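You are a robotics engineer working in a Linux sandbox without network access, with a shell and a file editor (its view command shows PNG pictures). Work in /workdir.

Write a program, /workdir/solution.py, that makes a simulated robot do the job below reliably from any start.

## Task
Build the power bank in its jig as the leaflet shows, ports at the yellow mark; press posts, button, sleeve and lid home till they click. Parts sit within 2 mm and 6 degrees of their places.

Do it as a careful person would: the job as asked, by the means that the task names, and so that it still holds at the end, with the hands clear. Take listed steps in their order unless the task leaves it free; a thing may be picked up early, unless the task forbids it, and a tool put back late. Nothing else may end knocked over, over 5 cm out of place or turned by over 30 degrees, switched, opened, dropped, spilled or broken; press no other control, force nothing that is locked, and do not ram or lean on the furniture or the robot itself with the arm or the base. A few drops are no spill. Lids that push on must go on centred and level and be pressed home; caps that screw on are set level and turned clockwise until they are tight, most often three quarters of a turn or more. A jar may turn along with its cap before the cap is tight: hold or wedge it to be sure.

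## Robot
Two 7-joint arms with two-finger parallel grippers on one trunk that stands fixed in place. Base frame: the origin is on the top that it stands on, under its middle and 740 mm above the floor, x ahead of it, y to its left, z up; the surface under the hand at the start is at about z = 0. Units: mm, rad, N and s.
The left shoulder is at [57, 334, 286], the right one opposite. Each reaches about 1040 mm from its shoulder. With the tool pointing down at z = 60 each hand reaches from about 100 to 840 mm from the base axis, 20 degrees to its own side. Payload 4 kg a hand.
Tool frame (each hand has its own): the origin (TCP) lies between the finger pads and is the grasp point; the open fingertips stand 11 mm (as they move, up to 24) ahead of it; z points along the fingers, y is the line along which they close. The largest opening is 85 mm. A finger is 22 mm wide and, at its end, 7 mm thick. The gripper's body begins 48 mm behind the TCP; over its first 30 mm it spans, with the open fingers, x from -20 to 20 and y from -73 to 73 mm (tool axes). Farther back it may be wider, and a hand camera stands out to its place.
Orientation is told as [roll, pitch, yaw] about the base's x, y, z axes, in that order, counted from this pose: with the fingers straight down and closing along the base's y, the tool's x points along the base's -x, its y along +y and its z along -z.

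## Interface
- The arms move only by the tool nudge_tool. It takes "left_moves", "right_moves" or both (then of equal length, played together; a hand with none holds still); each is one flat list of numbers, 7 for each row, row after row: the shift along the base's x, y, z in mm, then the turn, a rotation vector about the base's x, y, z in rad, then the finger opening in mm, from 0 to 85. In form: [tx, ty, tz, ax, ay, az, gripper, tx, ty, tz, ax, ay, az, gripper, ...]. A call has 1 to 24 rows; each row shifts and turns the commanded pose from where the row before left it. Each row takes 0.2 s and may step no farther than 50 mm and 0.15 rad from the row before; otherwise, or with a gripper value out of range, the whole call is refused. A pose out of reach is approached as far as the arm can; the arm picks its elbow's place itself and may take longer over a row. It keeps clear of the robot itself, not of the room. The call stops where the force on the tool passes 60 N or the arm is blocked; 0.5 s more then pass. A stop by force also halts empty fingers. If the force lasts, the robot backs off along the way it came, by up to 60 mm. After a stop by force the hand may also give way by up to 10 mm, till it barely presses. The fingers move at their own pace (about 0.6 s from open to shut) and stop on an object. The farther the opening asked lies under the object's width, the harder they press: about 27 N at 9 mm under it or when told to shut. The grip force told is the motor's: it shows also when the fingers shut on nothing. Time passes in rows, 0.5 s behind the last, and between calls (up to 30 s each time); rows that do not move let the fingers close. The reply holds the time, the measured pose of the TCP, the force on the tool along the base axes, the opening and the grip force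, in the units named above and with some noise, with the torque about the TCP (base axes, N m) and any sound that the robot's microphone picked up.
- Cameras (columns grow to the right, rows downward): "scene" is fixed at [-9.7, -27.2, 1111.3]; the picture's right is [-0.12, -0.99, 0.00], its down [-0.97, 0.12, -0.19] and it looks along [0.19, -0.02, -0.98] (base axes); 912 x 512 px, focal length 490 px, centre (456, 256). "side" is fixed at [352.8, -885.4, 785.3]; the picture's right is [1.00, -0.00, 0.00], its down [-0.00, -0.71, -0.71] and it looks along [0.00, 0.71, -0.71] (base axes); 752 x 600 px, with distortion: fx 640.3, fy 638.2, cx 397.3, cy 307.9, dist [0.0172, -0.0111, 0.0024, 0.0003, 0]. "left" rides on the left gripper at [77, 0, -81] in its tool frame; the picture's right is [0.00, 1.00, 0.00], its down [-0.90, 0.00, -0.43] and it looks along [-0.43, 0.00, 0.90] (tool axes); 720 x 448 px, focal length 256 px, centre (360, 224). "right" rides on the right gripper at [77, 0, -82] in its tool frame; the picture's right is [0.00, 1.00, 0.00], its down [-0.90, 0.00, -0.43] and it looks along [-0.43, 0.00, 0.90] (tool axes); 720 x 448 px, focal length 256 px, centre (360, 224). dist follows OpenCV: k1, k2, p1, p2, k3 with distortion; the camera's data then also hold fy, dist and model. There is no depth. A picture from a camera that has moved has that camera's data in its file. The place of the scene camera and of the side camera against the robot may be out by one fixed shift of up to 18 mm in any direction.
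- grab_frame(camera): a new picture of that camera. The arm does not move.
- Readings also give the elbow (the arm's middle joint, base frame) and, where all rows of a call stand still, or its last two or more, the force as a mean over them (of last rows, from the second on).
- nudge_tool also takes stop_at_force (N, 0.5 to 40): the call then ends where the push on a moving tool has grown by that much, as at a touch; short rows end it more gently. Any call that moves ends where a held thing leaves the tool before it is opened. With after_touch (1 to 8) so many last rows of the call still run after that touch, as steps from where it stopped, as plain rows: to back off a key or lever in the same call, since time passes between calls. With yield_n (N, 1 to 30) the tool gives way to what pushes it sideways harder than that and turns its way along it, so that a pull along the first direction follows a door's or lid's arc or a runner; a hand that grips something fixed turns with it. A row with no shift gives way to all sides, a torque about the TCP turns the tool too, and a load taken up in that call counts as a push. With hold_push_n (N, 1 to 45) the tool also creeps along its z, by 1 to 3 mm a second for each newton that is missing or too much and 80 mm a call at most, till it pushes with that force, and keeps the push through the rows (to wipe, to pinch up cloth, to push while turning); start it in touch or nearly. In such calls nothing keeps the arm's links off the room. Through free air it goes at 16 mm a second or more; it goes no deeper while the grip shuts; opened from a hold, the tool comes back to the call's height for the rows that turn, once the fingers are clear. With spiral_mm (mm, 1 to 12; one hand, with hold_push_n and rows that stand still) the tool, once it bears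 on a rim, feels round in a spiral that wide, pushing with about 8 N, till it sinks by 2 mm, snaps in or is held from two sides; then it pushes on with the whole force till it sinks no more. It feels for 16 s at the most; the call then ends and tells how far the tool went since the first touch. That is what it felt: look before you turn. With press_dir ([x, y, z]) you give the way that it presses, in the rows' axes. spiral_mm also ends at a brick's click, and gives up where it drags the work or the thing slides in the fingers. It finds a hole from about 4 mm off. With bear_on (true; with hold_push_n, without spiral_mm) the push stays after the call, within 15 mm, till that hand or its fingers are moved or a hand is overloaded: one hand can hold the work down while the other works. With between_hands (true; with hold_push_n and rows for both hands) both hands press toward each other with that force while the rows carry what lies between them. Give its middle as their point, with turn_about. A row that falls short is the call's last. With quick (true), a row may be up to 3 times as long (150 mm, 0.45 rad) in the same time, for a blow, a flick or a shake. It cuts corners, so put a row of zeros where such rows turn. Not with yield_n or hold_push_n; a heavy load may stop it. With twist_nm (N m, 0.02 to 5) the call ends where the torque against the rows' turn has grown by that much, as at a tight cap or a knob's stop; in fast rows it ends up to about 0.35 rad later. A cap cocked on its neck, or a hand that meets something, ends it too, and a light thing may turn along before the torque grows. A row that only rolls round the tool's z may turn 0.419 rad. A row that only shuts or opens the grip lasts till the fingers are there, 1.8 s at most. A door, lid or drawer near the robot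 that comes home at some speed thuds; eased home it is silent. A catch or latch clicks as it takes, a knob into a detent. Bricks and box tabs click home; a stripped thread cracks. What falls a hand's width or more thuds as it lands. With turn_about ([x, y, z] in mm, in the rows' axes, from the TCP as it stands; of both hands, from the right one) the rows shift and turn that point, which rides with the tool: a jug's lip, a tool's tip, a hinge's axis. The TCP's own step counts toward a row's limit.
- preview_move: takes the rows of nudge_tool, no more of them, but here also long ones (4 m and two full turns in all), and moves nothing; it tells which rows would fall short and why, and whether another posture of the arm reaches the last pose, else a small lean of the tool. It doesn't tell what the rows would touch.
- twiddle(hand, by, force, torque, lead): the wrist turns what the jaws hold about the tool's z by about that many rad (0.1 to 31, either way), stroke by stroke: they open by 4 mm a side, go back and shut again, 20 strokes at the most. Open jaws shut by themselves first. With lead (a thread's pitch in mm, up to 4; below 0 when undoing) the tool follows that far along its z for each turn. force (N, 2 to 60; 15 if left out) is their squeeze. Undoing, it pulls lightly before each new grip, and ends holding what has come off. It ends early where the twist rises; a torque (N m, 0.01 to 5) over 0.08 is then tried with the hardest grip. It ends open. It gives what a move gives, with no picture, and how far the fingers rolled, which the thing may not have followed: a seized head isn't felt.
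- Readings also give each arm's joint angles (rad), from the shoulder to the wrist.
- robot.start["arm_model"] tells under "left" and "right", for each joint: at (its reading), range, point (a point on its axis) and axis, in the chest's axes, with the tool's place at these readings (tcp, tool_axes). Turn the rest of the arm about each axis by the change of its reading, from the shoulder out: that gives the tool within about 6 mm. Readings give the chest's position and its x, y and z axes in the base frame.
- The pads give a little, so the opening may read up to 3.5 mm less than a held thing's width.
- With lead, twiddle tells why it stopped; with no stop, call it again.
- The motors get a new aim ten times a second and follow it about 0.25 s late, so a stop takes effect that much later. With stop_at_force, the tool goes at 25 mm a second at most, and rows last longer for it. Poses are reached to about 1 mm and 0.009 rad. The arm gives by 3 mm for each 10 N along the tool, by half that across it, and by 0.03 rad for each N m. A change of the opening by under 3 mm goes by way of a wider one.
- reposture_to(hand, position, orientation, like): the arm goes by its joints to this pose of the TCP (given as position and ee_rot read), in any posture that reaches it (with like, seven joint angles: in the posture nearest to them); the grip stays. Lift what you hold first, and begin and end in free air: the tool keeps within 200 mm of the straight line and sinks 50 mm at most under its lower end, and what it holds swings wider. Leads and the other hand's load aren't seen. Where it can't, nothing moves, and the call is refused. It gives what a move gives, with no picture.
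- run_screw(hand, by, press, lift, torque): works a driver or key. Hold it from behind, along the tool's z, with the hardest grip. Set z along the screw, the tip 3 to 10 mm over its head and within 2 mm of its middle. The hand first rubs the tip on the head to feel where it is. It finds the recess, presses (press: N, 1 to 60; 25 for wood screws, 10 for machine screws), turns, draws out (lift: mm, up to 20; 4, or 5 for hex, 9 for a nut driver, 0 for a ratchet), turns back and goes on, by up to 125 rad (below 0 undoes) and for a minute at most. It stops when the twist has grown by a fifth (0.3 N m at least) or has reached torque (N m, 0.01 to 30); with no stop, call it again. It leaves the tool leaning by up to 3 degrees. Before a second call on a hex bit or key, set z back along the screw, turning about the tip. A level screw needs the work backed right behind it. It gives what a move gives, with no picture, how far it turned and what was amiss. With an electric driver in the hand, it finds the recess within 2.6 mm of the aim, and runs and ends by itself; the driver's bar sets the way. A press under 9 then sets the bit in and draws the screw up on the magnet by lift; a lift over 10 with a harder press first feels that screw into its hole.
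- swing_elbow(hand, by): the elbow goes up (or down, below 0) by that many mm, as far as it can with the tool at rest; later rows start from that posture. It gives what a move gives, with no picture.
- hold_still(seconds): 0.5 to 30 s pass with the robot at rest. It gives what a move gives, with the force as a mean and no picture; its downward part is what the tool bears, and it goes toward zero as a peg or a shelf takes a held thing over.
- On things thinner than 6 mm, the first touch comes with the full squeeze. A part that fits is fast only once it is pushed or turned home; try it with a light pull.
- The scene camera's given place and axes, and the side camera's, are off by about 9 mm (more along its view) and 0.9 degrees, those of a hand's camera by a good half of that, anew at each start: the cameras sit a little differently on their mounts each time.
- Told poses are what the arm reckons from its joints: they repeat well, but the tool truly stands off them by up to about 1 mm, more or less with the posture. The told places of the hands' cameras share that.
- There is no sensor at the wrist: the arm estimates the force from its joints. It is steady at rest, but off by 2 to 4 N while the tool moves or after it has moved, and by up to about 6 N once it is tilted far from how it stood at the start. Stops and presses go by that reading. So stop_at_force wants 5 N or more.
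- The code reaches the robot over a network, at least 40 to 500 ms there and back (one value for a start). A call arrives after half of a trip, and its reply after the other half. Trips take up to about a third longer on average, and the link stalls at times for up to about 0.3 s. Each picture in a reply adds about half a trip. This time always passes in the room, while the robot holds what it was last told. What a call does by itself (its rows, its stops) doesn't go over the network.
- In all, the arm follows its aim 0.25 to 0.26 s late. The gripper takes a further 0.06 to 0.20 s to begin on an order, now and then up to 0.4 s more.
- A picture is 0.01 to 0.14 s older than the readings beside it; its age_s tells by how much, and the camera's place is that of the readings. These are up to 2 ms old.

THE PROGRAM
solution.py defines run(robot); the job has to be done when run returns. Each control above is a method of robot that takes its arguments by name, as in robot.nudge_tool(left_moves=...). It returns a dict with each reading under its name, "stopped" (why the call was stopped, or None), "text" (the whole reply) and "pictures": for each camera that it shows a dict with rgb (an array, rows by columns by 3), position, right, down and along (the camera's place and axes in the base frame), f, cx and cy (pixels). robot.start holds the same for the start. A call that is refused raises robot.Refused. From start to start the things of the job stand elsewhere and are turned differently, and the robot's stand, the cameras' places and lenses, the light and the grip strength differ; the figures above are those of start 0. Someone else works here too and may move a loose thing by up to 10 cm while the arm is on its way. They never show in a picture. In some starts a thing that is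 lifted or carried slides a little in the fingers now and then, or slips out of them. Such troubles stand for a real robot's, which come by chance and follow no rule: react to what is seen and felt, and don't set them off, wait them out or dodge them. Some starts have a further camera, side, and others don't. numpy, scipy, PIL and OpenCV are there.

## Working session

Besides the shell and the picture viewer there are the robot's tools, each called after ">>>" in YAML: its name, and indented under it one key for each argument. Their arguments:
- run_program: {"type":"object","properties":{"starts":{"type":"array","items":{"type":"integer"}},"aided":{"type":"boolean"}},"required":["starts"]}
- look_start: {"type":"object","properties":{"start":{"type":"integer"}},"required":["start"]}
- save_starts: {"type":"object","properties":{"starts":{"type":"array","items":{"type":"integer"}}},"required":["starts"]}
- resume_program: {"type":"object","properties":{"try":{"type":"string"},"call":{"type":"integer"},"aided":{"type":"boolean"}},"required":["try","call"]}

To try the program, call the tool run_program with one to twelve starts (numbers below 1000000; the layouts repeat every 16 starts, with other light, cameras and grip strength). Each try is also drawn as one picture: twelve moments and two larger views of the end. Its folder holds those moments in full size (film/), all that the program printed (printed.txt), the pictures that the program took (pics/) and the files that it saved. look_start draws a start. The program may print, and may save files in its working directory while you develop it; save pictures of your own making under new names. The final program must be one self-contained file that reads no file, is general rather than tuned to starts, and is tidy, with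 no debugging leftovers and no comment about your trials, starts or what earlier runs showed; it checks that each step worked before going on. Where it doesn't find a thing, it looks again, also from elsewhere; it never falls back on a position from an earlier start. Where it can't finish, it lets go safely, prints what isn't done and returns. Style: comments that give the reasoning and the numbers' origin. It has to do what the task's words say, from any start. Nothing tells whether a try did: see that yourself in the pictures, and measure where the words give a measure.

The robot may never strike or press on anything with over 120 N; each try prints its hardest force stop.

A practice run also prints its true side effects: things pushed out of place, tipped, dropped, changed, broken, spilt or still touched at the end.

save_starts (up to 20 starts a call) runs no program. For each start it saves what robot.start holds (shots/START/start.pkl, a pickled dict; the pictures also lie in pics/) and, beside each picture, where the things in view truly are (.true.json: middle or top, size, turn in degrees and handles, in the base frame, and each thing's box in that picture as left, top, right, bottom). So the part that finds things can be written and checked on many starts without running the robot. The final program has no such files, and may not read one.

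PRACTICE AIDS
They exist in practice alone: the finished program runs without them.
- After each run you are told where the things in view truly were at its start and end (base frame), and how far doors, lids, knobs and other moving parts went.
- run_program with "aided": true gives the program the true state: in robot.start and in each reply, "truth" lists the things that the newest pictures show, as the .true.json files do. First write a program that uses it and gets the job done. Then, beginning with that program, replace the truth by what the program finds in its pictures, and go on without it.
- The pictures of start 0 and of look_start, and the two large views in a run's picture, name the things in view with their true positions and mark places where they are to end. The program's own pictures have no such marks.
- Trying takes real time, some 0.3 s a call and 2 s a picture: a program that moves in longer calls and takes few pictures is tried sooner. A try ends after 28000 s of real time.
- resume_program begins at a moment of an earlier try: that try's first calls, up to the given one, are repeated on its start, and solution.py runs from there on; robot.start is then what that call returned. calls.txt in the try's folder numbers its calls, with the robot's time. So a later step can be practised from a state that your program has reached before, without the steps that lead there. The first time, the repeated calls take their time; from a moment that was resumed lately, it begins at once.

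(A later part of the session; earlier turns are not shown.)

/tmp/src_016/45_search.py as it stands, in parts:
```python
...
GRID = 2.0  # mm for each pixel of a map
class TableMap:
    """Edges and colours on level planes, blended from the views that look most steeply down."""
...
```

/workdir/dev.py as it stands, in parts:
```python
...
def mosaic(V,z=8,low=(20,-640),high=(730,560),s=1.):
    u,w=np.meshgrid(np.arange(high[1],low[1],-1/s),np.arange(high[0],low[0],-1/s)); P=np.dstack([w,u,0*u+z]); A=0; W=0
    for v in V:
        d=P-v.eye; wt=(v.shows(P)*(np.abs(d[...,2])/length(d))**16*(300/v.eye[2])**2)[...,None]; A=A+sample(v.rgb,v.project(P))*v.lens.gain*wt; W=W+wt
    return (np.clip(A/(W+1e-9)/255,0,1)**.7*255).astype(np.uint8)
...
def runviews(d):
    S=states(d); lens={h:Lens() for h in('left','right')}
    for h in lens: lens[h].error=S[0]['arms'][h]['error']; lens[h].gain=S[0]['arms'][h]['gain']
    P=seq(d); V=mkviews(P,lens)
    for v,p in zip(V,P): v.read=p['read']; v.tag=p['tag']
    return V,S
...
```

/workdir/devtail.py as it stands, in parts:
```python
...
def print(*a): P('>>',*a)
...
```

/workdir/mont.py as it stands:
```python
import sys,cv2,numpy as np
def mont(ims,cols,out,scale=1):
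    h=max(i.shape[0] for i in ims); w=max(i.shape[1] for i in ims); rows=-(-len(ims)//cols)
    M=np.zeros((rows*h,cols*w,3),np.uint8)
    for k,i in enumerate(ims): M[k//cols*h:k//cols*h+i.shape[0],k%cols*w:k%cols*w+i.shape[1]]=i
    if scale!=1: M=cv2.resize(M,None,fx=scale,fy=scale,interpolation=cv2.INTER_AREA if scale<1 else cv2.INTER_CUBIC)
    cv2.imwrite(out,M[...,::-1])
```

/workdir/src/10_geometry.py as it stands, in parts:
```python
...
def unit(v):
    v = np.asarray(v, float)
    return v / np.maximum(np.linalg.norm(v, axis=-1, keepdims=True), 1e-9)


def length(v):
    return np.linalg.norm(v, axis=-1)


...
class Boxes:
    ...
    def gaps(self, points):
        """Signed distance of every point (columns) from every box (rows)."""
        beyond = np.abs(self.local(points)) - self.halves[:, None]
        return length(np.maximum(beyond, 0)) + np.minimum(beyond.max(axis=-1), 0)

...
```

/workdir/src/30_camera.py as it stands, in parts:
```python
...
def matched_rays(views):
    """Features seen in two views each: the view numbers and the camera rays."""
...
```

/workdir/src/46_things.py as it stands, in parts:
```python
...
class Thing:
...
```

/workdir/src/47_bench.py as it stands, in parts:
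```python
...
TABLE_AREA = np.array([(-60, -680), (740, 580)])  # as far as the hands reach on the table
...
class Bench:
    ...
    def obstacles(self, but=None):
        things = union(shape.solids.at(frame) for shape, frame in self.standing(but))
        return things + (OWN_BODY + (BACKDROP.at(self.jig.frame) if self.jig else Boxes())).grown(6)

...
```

View /tmp/a.png

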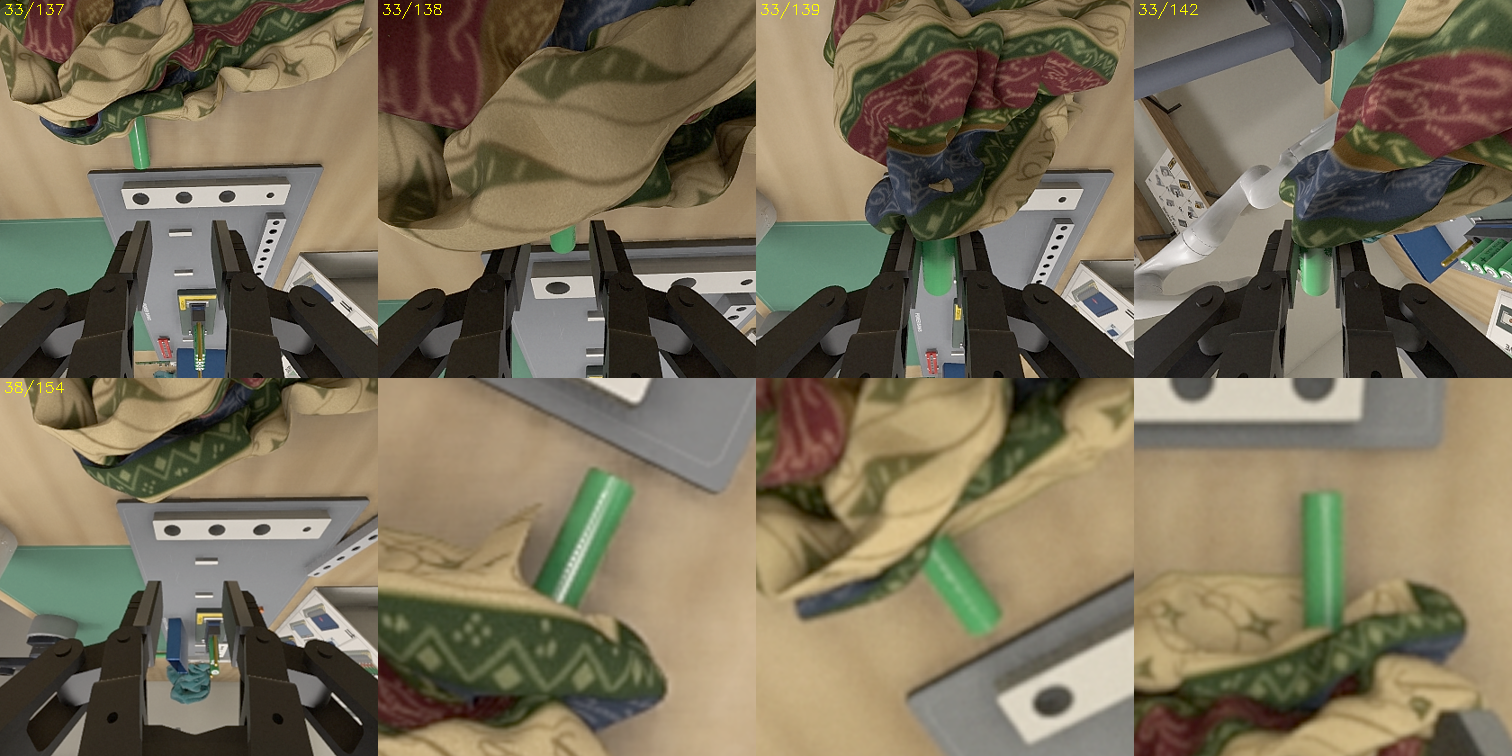

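```bash
cd /workdir; cat > t13.py <<'E'
from dev import *
def meeting_points(views):
    numbers, rays = matched_rays(views)
    frames = np.array([view.frame for view in views])[numbers]
    a, b = np.einsum("nkij,nkj->kni", frames[..., :3, :3], rays)
    base, normal = frames[:, 1, :3, 3] - frames[:, 0, :3, 3], np.cross(a, b)
    reach = (np.cross(base, b) * normal).sum(axis=1) / length(normal) ** 2
    good = (np.abs((base * unit(normal)).sum(axis=1)) < 1.2) & (length(normal) > 0.15)
    return (frames[:, 0, :3, 3] + a * reach[:, None])[good]
ims=[]
for d in sys.argv[1:]:
    V,S=runviews('017_start'+d); V=V[:26]; s=S[0]; B=Bench(); B.jig=Thing('jig',s['jig']); B.racks=[Thing('rack',r) for r in s['racks']]; B.loose=[Thing(k,f) for k,f,q in s['loose']]
    t0=time.time(); P=np.concatenate([meeting_points([v for v in V if v.h==h]) for h in('left','right')]); n0=len(P)
    P=P[(P[:,2]>15)&(P[:,2]<140)&(B.obstacles().gaps(P).min(0)>8)]
    P=P[cKDTree(P).query(P,4)[0][:,-1]<15]; print(d,n0,len(P),time.time()-t0,P[:,2].max())
    im=mosaic(V,z=30,low=(20,-640),high=(730,600),s=.62)
    for p in P: cv2.circle(im,(int((600-p[1])*.62),int((730-p[0])*.62)),1,(255,int(255-p[2]*2.5),255 if p[2]<40 else 0),-1)
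    ims.append(im)
mont(ims,2,'/tmp/a.png')
E
python t13.py 33 38
```

```text
33 1481 293 1.358407735824585 75.42789899958163
38 1675 230 1.4484176635742188 86.56037011044066
```

View /tmp/a.png

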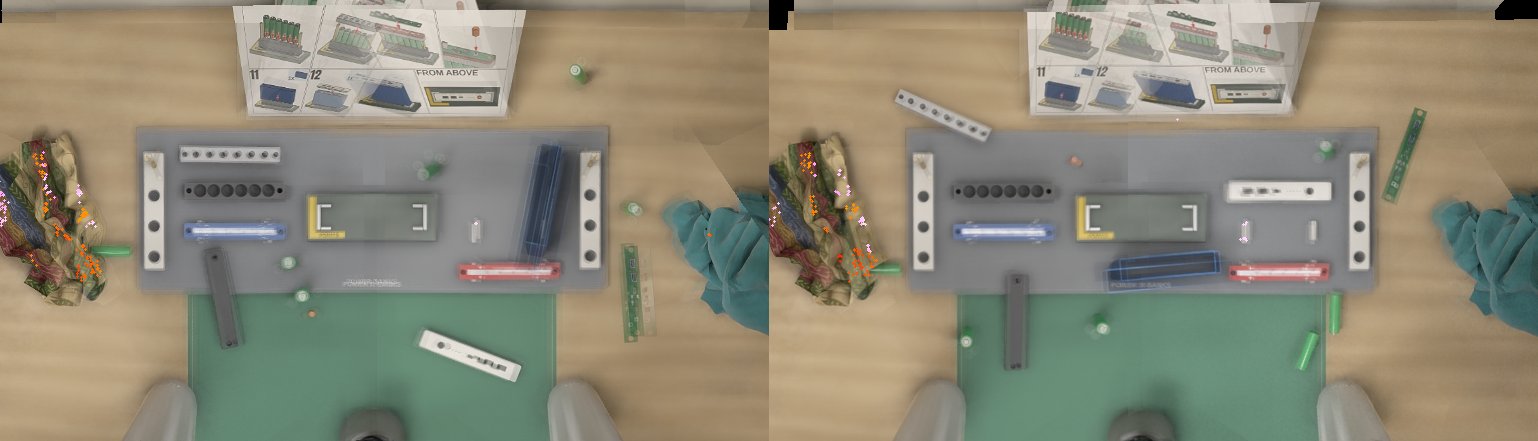

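```bash
cd /workdir; cat > t13.py <<'E'
from dev import *
def relief(self):
    heights, costs, layers = np.arange(0, 101, 4), [], []
    for eye, rgb, rest in self.layers:
        tone = np.log(rgb + np.float32(20))
        detail = tone - cv2.GaussianBlur(tone, (0, 0), 4)
        weight = rest[..., 2:] ** 0.5
        layers.append((eye, np.dstack([detail, length(detail) ** 2]) * weight, weight))
    for height in heights:
        total, weights, squares = 0, 1e-3, 1e-6
        for eye, layer, weight in layers:
            scale = (eye[2] - height) / 200 / GRID
            to_map = np.column_stack([np.eye(2) * scale, (eye[:2] - self.low) / GRID - 200 * scale])
            total = total + cv2.warpAffine(layer, to_map, self.size); w=cv2.warpAffine(weight, to_map, self.size); weights=weights+w; squares=squares+w*w
        mean = total / weights[..., None]; own=squares/weights**2
        shared=(length(mean[..., :3]) ** 2-own*mean[...,3])/(1.02-own)
        costs.append(cv2.GaussianBlur(shared,(0,0),2.5)/(cv2.GaussianBlur(mean[...,3],(0,0),2.5)+0.002))
    costs=np.array(costs); return heights[costs.argmax(0)],costs.max(0),costs[:4].max(0)
ims=[]
for d in sys.argv[1:]:
    V,S=runviews('017_start'+d); V=V[:26]; s=S[0]; B=Bench(); B.jig=Thing('jig',s['jig']); B.racks=[Thing('rack',r) for r in s['racks']]; B.loose=[Thing(k,f) for k,f,q in s['loose']]
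    M=TableMap(V,*TABLE_AREA); t0=time.time(); H,c,g=relief(M); m=ndimage.binary_opening((H>15)&(c>.5)&(c-g>.3),iterations=2)
    P=np.c_[np.argwhere(m)[:,::-1]*GRID+M.low,H[m]]; P=P[B.obstacles().gaps(P).min(0)>14]; print(d,len(P),time.time()-t0)
    im=mosaic(V,z=30,low=(20,-640),high=(730,600),s=.62)
    for p in P: cv2.circle(im,(int((600-p[1])*.62),int((730-p[0])*.62)),0,(255,int(255-p[2]*2.5),255 if p[2]<40 else 0),-1)
    ims.append(im)
mont(ims,2,'/tmp/a.png')
E
python t13.py 33 38 34 39
```

```text
33 1895 1.7019321918487549
38 3973 1.520569086074829
34 1002 1.5514945983886719
39 1690 1.425628423690796
```

View /tmp/a.png

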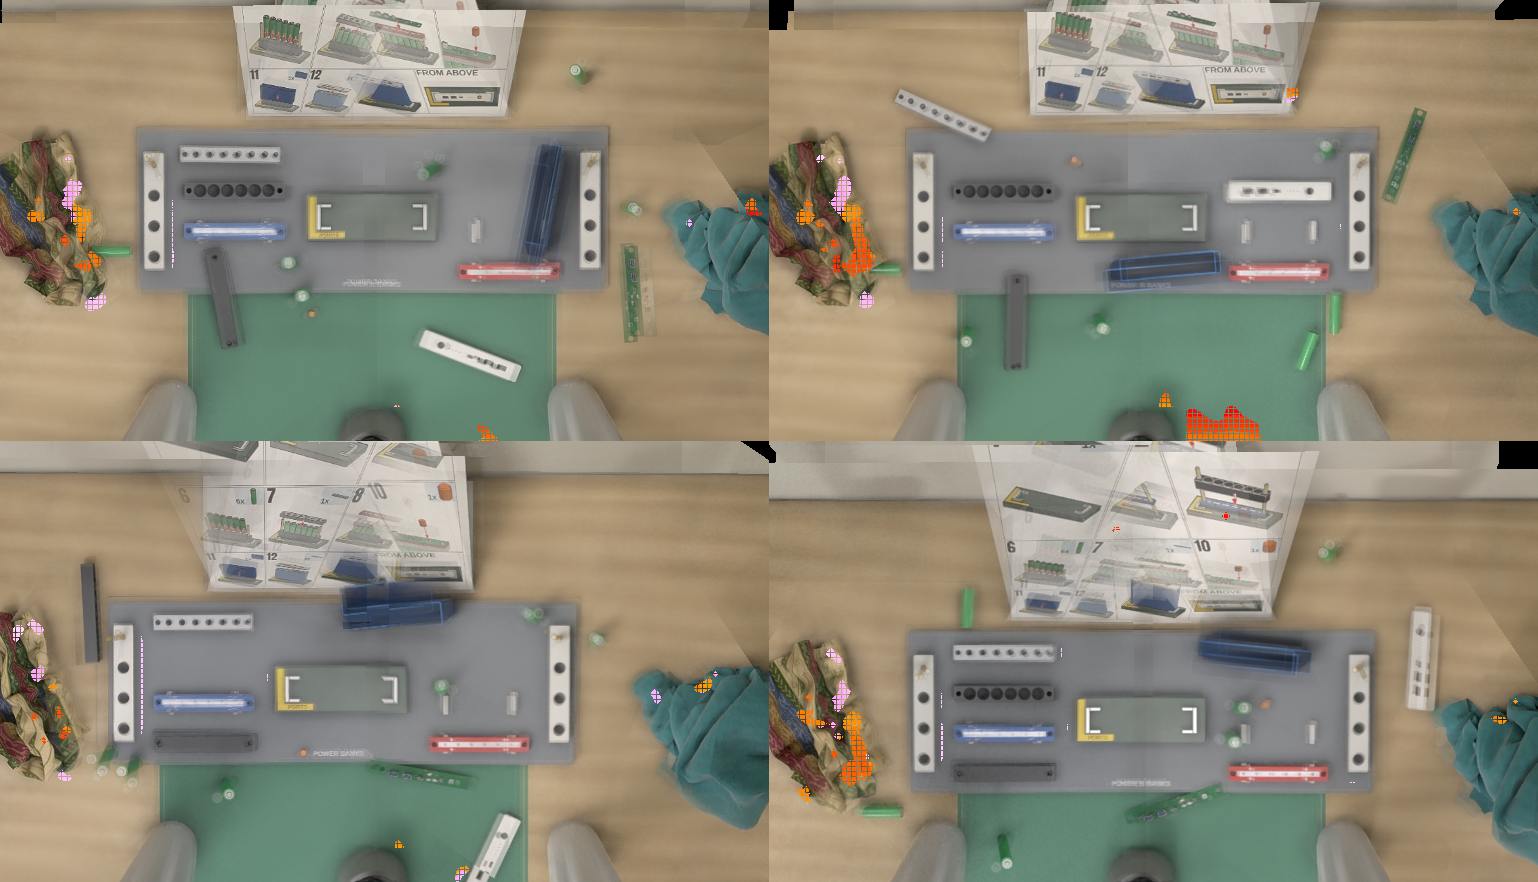

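```bash
cd /workdir && wc -l src/*.py && cat src/10_geometry.py src/20_shapes.py
```

```text
  153 src/10_geometry.py
  197 src/20_shapes.py
  148 src/30_camera.py
  159 src/40_fit.py
   75 src/45_search.py
  108 src/46_things.py
  108 src/47_bench.py
  193 src/50_arm.py
   59 src/55_grasps.py
  205 src/60_plan.py
  252 src/70_work.py
  173 src/80_build.py
 1830 total
import contextlib
import copy
import itertools
from collections import Counter, namedtuple
from functools import lru_cache

import cv2
import numpy as np
from scipy import ndimage
from scipy.optimize import least_squares, linprog
from scipy.spatial import cKDTree
from scipy.spatial.transform import Rotation

# ---------------------------------------------------------------------------
# Geometry. A pose is a 4 x 4 matrix; lengths are in mm, angles in rad.
# ---------------------------------------------------------------------------

PI = np.pi
X, Y, Z = np.eye(3)


def unit(v):
    v = np.asarray(v, float)
    return v / np.maximum(np.linalg.norm(v, axis=-1, keepdims=True), 1e-9)


def length(v):
    return np.linalg.norm(v, axis=-1)


def pose(place=(0, 0, 0), axes=np.eye(3)):
    result = np.eye(4)
    result[:3, :3], result[:3, 3] = axes, place
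    return result


def shift(x=0.0, y=0.0, z=0.0):
    return pose((x, y, z))


def turn(vector):
    return pose(axes=cv2.Rodrigues(np.array(vector, float))[0])


def turn_of(frame):
    return Rotation.from_matrix(frame[:3, :3]).as_rotvec()


def turn_about(point, vector):
    return pose(point) @ turn(vector) @ pose(-np.asarray(point))


def inverse(frame):
    return pose(-frame[:3, :3].T @ frame[:3, 3], frame[:3, :3].T)


def apply(frame, points):
    return np.asarray(points, float) @ frame[:3, :3].T + frame[:3, 3]


def swing(a, b):
    """The shortest turn, as a rotation vector, that takes direction a to b."""
    normal = np.cross(a, b)
    return unit(normal) * np.arctan2(length(normal), np.dot(a, b))


def yaw_of(frame):
    return np.arctan2(frame[1, 0], frame[0, 0])


def tilt_of(frame):
    return np.arccos(np.clip(frame[2, 2], -1, 1))


CORNERS = np.array(list(itertools.product((-1.0, 1.0), repeat=3)))


class Boxes:
    """A set of oriented boxes: what hides an edge, and what a hand must miss."""

    def __init__(self, frames=(), halves=()):
        self.frames = np.reshape(frames, (-1, 4, 4))
        self.halves = np.reshape(halves, (-1, 3))

    def __add__(self, other):
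        return Boxes(np.concatenate([self.frames, other.frames]),
                     np.concatenate([self.halves, other.halves]))

    def at(self, frame):
        return Boxes(frame @ self.frames, self.halves)

    def grown(self, margin):
        return Boxes(self.frames, np.maximum(self.halves + margin, 0.01))

    def corners(self):
        offsets = (CORNERS * self.halves[:, None]) @ self.frames[:, :3, :3].transpose(0, 2, 1)
        return offsets + self.frames[:, None, :3, 3]

    def bounds(self):
        corners = self.corners().reshape(-1, 3)
        return np.array([corners.min(axis=0), corners.max(axis=0)])

    def local(self, points):
        return (np.reshape(points, (1, -1, 3)) - self.frames[:, None, :3, 3]) @ self.frames[:, :3, :3]

    def gaps(self, points):
        """Signed distance of every point (columns) from every box (rows)."""
        beyond = np.abs(self.local(points)) - self.halves[:, None]
        return length(np.maximum(beyond, 0)) + np.minimum(beyond.max(axis=-1), 0)

    def heights(self, points):
        """The top of the highest of these level boxes over or under each point."""
        over = (np.abs(self.local(points)) < self.halves[:, None])[..., :2].all(axis=-1)
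        return (over * (self.frames[:, 2, 3] + self.halves[:, 2])[:, None]).max(axis=0)

    def near(self, points, radius):
        keep = self.gaps(points).min(axis=1) < radius
        return Boxes(self.frames[keep], self.halves[keep])

    def clearance(self, other):
        """The least gap between two sets of boxes, by separating axes; below 0 they overlap."""
        mine, theirs = np.broadcast_arrays(self.frames[:, None], other.frames[None])
        a, b = mine[..., :3, :3].swapaxes(-1, -2), theirs[..., :3, :3].swapaxes(-1, -2)
        crossed = np.cross(a[:, :, :, None], b[:, :, None]).reshape(*a.shape[:2], 9, 3) + 1e-6 * X
        axes = np.concatenate([a, b, unit(crossed)], axis=2)
        apart = np.abs(axes @ (mine - theirs)[..., :3, 3:])
        reach = (np.abs(axes @ mine[..., :3, :3]) @ self.halves[:, None, :, None]
                 + np.abs(axes @ theirs[..., :3, :3]) @ other.halves[None, :, :, None])
        return (apart - reach).max(axis=2).min(initial=1e3)

    def hide(self, eye, points):
        """Which points have a box between them and the eye (slab test)."""
        start = self.local(eye)
        ray = self.local(points) - start
        ray[np.abs(ray) < 1e-9] = 1e-9
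        a, b = (-self.halves[:, None] - start) / ray, (self.halves[:, None] - start) / ray
        enter, leave = np.minimum(a, b).max(axis=-1), np.maximum(a, b).min(axis=-1)
        return ((enter < leave) & (enter < 1) & (leave > 0)).any(axis=0)


def extents(*spans):
    """Each extent is given as a (low, high) pair, or as a half size."""
    return np.array([np.sort(s) if np.ndim(s) else (-s, s) for s in spans], float)


def box(x, y, z):
    spans = extents(x, y, z)
    return Boxes(pose(spans.mean(axis=1)), (spans[:, 1] - spans[:, 0]) / 2)


def union(boxes):
    return sum(boxes, Boxes())

# ---------------------------------------------------------------------------
# What the things look like. The sizes were measured in close pictures; x runs
# along the bank, with the ports at -x, and z = 0 is the underside.
# ---------------------------------------------------------------------------

ANY, DARK, WHITE, YELLOW, BLUE, RED, ORANGE, GREEN, BRASS = range(9)
# A colour is a stretch from pale to full in the plane of log(red / green) and
# log(blue / green), with a tolerance, and a range of brightness (table = 105).
COLOURS = np.array([
    (0, 0, 0, 0.01, 9, -99, 999),
    (0, 0, -0.05, -0.05, 0.17, -99, 105),
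    (0, 0, 0.03, -0.06, 0.15, 105, 999),
    (0.1, -0.5, 0.17, -1.1, 0.15, 110, 999),
    (-0.1, 0.28, -0.4, 0.55, 0.15, -99, 999),
    (0.45, -0.04, 1.25, -0.12, 0.17, -99, 999),
    (0.42, -0.38, 0.7, -0.9, 0.15, -99, 999),
    (-0.2, -0.32, -0.7, -0.6, 0.15, -99, 999),
    (0.15, -0.52, 0.28, -1.2, 0.15, -99, 999)], np.float32)


class Shape:
    """Solid boxes, and points along the outlines of the faces.

    Each row of `marks` holds a point, the way out of its face, the face's
    normal, the length of outline that it stands for and the face's colour.
    The flank of a rod has no normal: there the point lies on the axis, and
    the way out is as long as the radius.
    """

    def __init__(self, marks=(), blocks=Boxes(), rods=Boxes()):
        self.marks, self.blocks, self.rods = np.reshape(marks, (-1, 11)), blocks, rods
        self.solids = blocks + rods
        # Only what surely lies inside the shape is taken to hide an edge.
        self.hiders = (blocks + Boxes(rods.frames, rods.halves * (0.7, 0.7, 1))).grown(-0.15)

    def __add__(self, other):
        return Shape(np.concatenate([self.marks, other.marks]), self.blocks + other.blocks, self.rods + other.rods)

    @property
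    def middle(self):
        return self.solids.bounds().mean(axis=0)

    def at(self, frame):
        marks = self.marks.copy()
        marks[:, :9] = (marks[:, :9].reshape(-1, 3) @ frame[:3, :3].T).reshape(-1, 9)
        marks[:, :3] += frame[:3, 3]
        return Shape(marks, self.blocks.at(frame), self.rods.at(frame))

    def unlike(self, other):
        """The same solids with only those outlines that the other shape does not have."""
        point, out, normal = np.split(self.marks[:, :9], 3, axis=1)
        scale = np.repeat((1, 2, 2), 3)
        distance, twin = cKDTree(other.marks[:, :9] * scale).query(self.marks[:, :9] * scale)
        across = np.abs(((other.marks[twin, :3] - point) * out).sum(axis=1))
        return Shape(self.marks[(length(normal) > 0.5) & ((distance > 1.3) | (across > 0.5))], self.blocks, self.rods)

    def outline(self, eye):
        """Points, tangents, ways out and colours of the faces turned to the eye."""
        point, out, normal, span, colour = np.split(self.marks.copy(), (3, 6, 9, 10), axis=1)
        flank = length(normal) < 0.5
        axis, radius, sight = unit(out[flank]), length(out[flank])[:, None], eye - point[flank]
        sight -= axis * (sight * axis).sum(axis=1, keepdims=True)
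        sine = np.minimum(radius / (length(sight)[:, None] + 1e-6), 1)
        normal[flank], out[flank] = unit(sight), np.cross(axis, unit(sight))
        point[flank] += radius * (out[flank] * np.sqrt(1 - sine ** 2) + normal[flank] * sine)
        facing = (unit(eye - point) * normal).sum(axis=1) > 0.12
        tangent = np.cross(normal, out) * span
        return point[facing], tangent[facing], out[facing], colour[facing, 0].astype(int)


def marked(points, out, normal, span, colour):
    columns = [np.broadcast_to(v, points.shape) for v in (points, out, normal)]
    return Shape(np.column_stack(columns + [np.full((len(points), 2), (span, colour))]))


def stations(low, high):
    """Places about 1.2 mm apart along an edge, clear of its rounded corners."""
    inset = min(2.0, (high - low) / 4)
    return np.linspace(low + inset, high - inset, max(2, int((high - low - 2 * inset) / 1.2)))


def panel(x, y, z, colour, facing=1, out=1):
    """A level rectangle; with out = -1, a window in a face of that colour."""
    spans, result = extents(x, y), Shape()
    for axis, side in itertools.product((0, 1), (0, 1)):
        along, across = np.eye(3)[[1 - axis, axis]]
        points = np.outer(stations(*spans[1 - axis]), along) + across * spans[axis, side] + Z * z
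        result += marked(points, across * (2 * side - 1) * out, Z * facing, 1.2, colour)
    return result


def spokes(radius):
    angles = np.linspace(0, 2 * PI, int(2 * PI * radius / 0.8), endpoint=False)
    return np.outer(np.cos(angles), X) + np.outer(np.sin(angles), Y)


def disc(radius, z, colour, facing=1):
    return marked(spokes(radius) * radius + Z * z, spokes(radius), Z * facing, 1.2, colour)


def holes(places, radius, z, colour, facing=1):
    rim = marked(spokes(radius) * radius + Z * z, -spokes(radius), Z * facing, 1.2, colour)
    return sum((rim.at(shift(x)) for x in places), Shape())


def block(x, y, z, colour):
    spans, result = extents(x, y, z), Shape(blocks=box(x, y, z))
    for axis, side in itertools.product(range(3), (0, 1)):
        order = np.roll(range(3), 2 - axis)
        face = panel(*spans[order[:2]], spans[axis, side], colour, facing=2 * side - 1)
        result += face.at(pose(axes=np.eye(3)[:, order]))
    return result


def topped(x, y, z, colour=WHITE):
    """A metal box of which only the top has a steady look."""
    return Shape(blocks=box(x, y, z)) + panel(x, y, z[1], colour)


def rod(radius, low, high, colour):
    result, around = Shape(rods=box(radius, radius, (low, high))), spokes(radius)
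    for end, way in ((low, -Z), (high, Z)):
        result += marked(around * radius + Z * end, way, around, 1.2, colour)
        result += marked(np.outer(stations(low, high), Z), way * radius, 0, 1.2, colour)
    return result


def both_ends(shape):
    return shape + shape.at(turn(Z * PI))


POST_PLACES, CELL_PLACES, SWITCH_PLACE = (-73, 73), (-55, -33, -11, 11, 33, 55), 48
MAT_TOP, JIG_TOP = 8, 22

RACK = block(95, 16, (0, 14), WHITE) + holes((-75, -25, 25), 9.5, 14, WHITE) + holes((75,), 4.5, 14, WHITE)
# The jig's origin is the middle of its pocket's floor. The sides of its steel
# stops mirror the room, so only their tops count.
JIG = (panel(103.3, 37.1, -0.6, DARK) + Shape(blocks=box(103, 37, (MAT_TOP - JIG_TOP, -0.6)))
       + both_ends(topped((84.2, 89.5), 20.5, (0, 4.3)) + topped((66.5, 83), (16, 20.5), (0, 4.3))
                   + topped((66.5, 83), (-20.5, -16), (0, 4.3)))
       + panel((-103, -92), 34.2, 0, YELLOW) + panel((-92, -45), (-34.2, -24), 0, YELLOW))


def bar(height, colour):
    """A part that is threaded on the two posts."""
    return (block(79.9, 11.95, (0, height), colour) + holes(POST_PLACES, 4.4, height, colour)
            + holes(POST_PLACES, 4.4, 0, colour, facing=-1))


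def rail(colour):
    """The metal strip shows on both faces, its contact spots only on top."""
    return (bar(4.2, colour) + panel(66.2, 4.1, 4.2, colour, out=-1) + panel(66.2, 4.1, 0, colour, -1, out=-1)
            + holes(CELL_PLACES, 2.5, 4.2, ANY))


def lid_openings(z, facing):
    windows = [panel((x - w, x + w), h, z, WHITE, facing, out=-1)
               for x, w, h in ((-52, 8.3, 4.5), (-28, 8.3, 4.5), (-6, 5.5, 2.8))]
    return sum(windows, holes((SWITCH_PLACE,), 6.2, z, WHITE, facing))


SHAPES = {
    "jig": JIG,
    "rack": RACK,
    "foot": block(82.9, 14.85, (0, 6), DARK) + block(80.1, 12.05, (6, 10), DARK) + holes(POST_PLACES, 4.8, 10, DARK),
    "post": rod(4, 1.3, 87.7, BRASS) + disc(2.7, 89, BRASS) + disc(2.7, 0, BRASS, facing=-1),
    "minus rail": rail(BLUE),
    "plus rail": rail(RED),
    "deep spacer": (bar(20, DARK) + holes(CELL_PLACES, 10.4, 20, DARK) + holes(CELL_PLACES, 9.55, 19.9, DARK)
                    + holes(CELL_PLACES, 9.55, 0, DARK, -1)),
    "cell": (rod(9, 0.6, 64.4, GREEN) + disc(8.8, 64.7, GREEN) + disc(8.8, 0.3, GREEN, facing=-1)
             + disc(6.75, 65, ANY) + disc(6.45, 0, ANY, facing=-1)
             + rod(3.4, 65, 66.8, ANY) + disc(3.4, 66.8, ANY)),
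    "shallow spacer": bar(12, WHITE) + holes(CELL_PLACES, 5.3, 12, WHITE) + holes(CELL_PLACES, 10.45, 0, WHITE, -1),
    "board": (bar(1.4, GREEN) + topped((-59.3, -44.7), 3.4, (1, 12.8), ANY) + topped((-35.3, -20.7), 3.4, (1, 12.8), ANY)
              + topped((-10.5, -1.5), 1.7, (1, 12.8), ANY) + topped((44.6, 51.4), 3.4, (1, 4.5), ANY)),
    "button": rod(5, 0, 9.5, ORANGE) + disc(5.2, 9.2, ORANGE) + disc(4.3, 10, ORANGE) + disc(5, 0, ORANGE, facing=-1),
    "sleeve": (block(83, 14.9, (0, 88), BLUE) + panel(80.9, 12.8, 88, BLUE, out=-1)
               + panel(80.9, 12.8, 0, BLUE, -1, out=-1)),
    "lid": block(80.1, 12, (0, 4.5), WHITE) + block(83, 15, (4.5, 10), WHITE) + lid_openings(10, 1) + lid_openings(0, -1),
}

# The leaflet's steps. `x` is the part's place along the bank; `entry` and `seat`
# are the heights of its underside over the jig's floor where it first meets
# what is built, and where it is home.
Step = namedtuple("Step", "kind x entry seat")
STEPS = [Step("foot", 0, 5, 0),
         *(Step("post", x, 10, 2) for x in POST_PLACES),
         Step("minus rail", 0, 91, 10),
         Step("deep spacer", 0, 91, 14),
         *(Step("cell", x, 34, 14) for x in CELL_PLACES),
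         Step("shallow spacer", 0, 91, 70),
         Step("plus rail", 0, 91, 82),
         Step("board", 0, 91, 86),
         Step("button", SWITCH_PLACE, 95, 90),
         Step("sleeve", 0, 91, 6),
         Step("lid", 0, 101, 89.5)]
```

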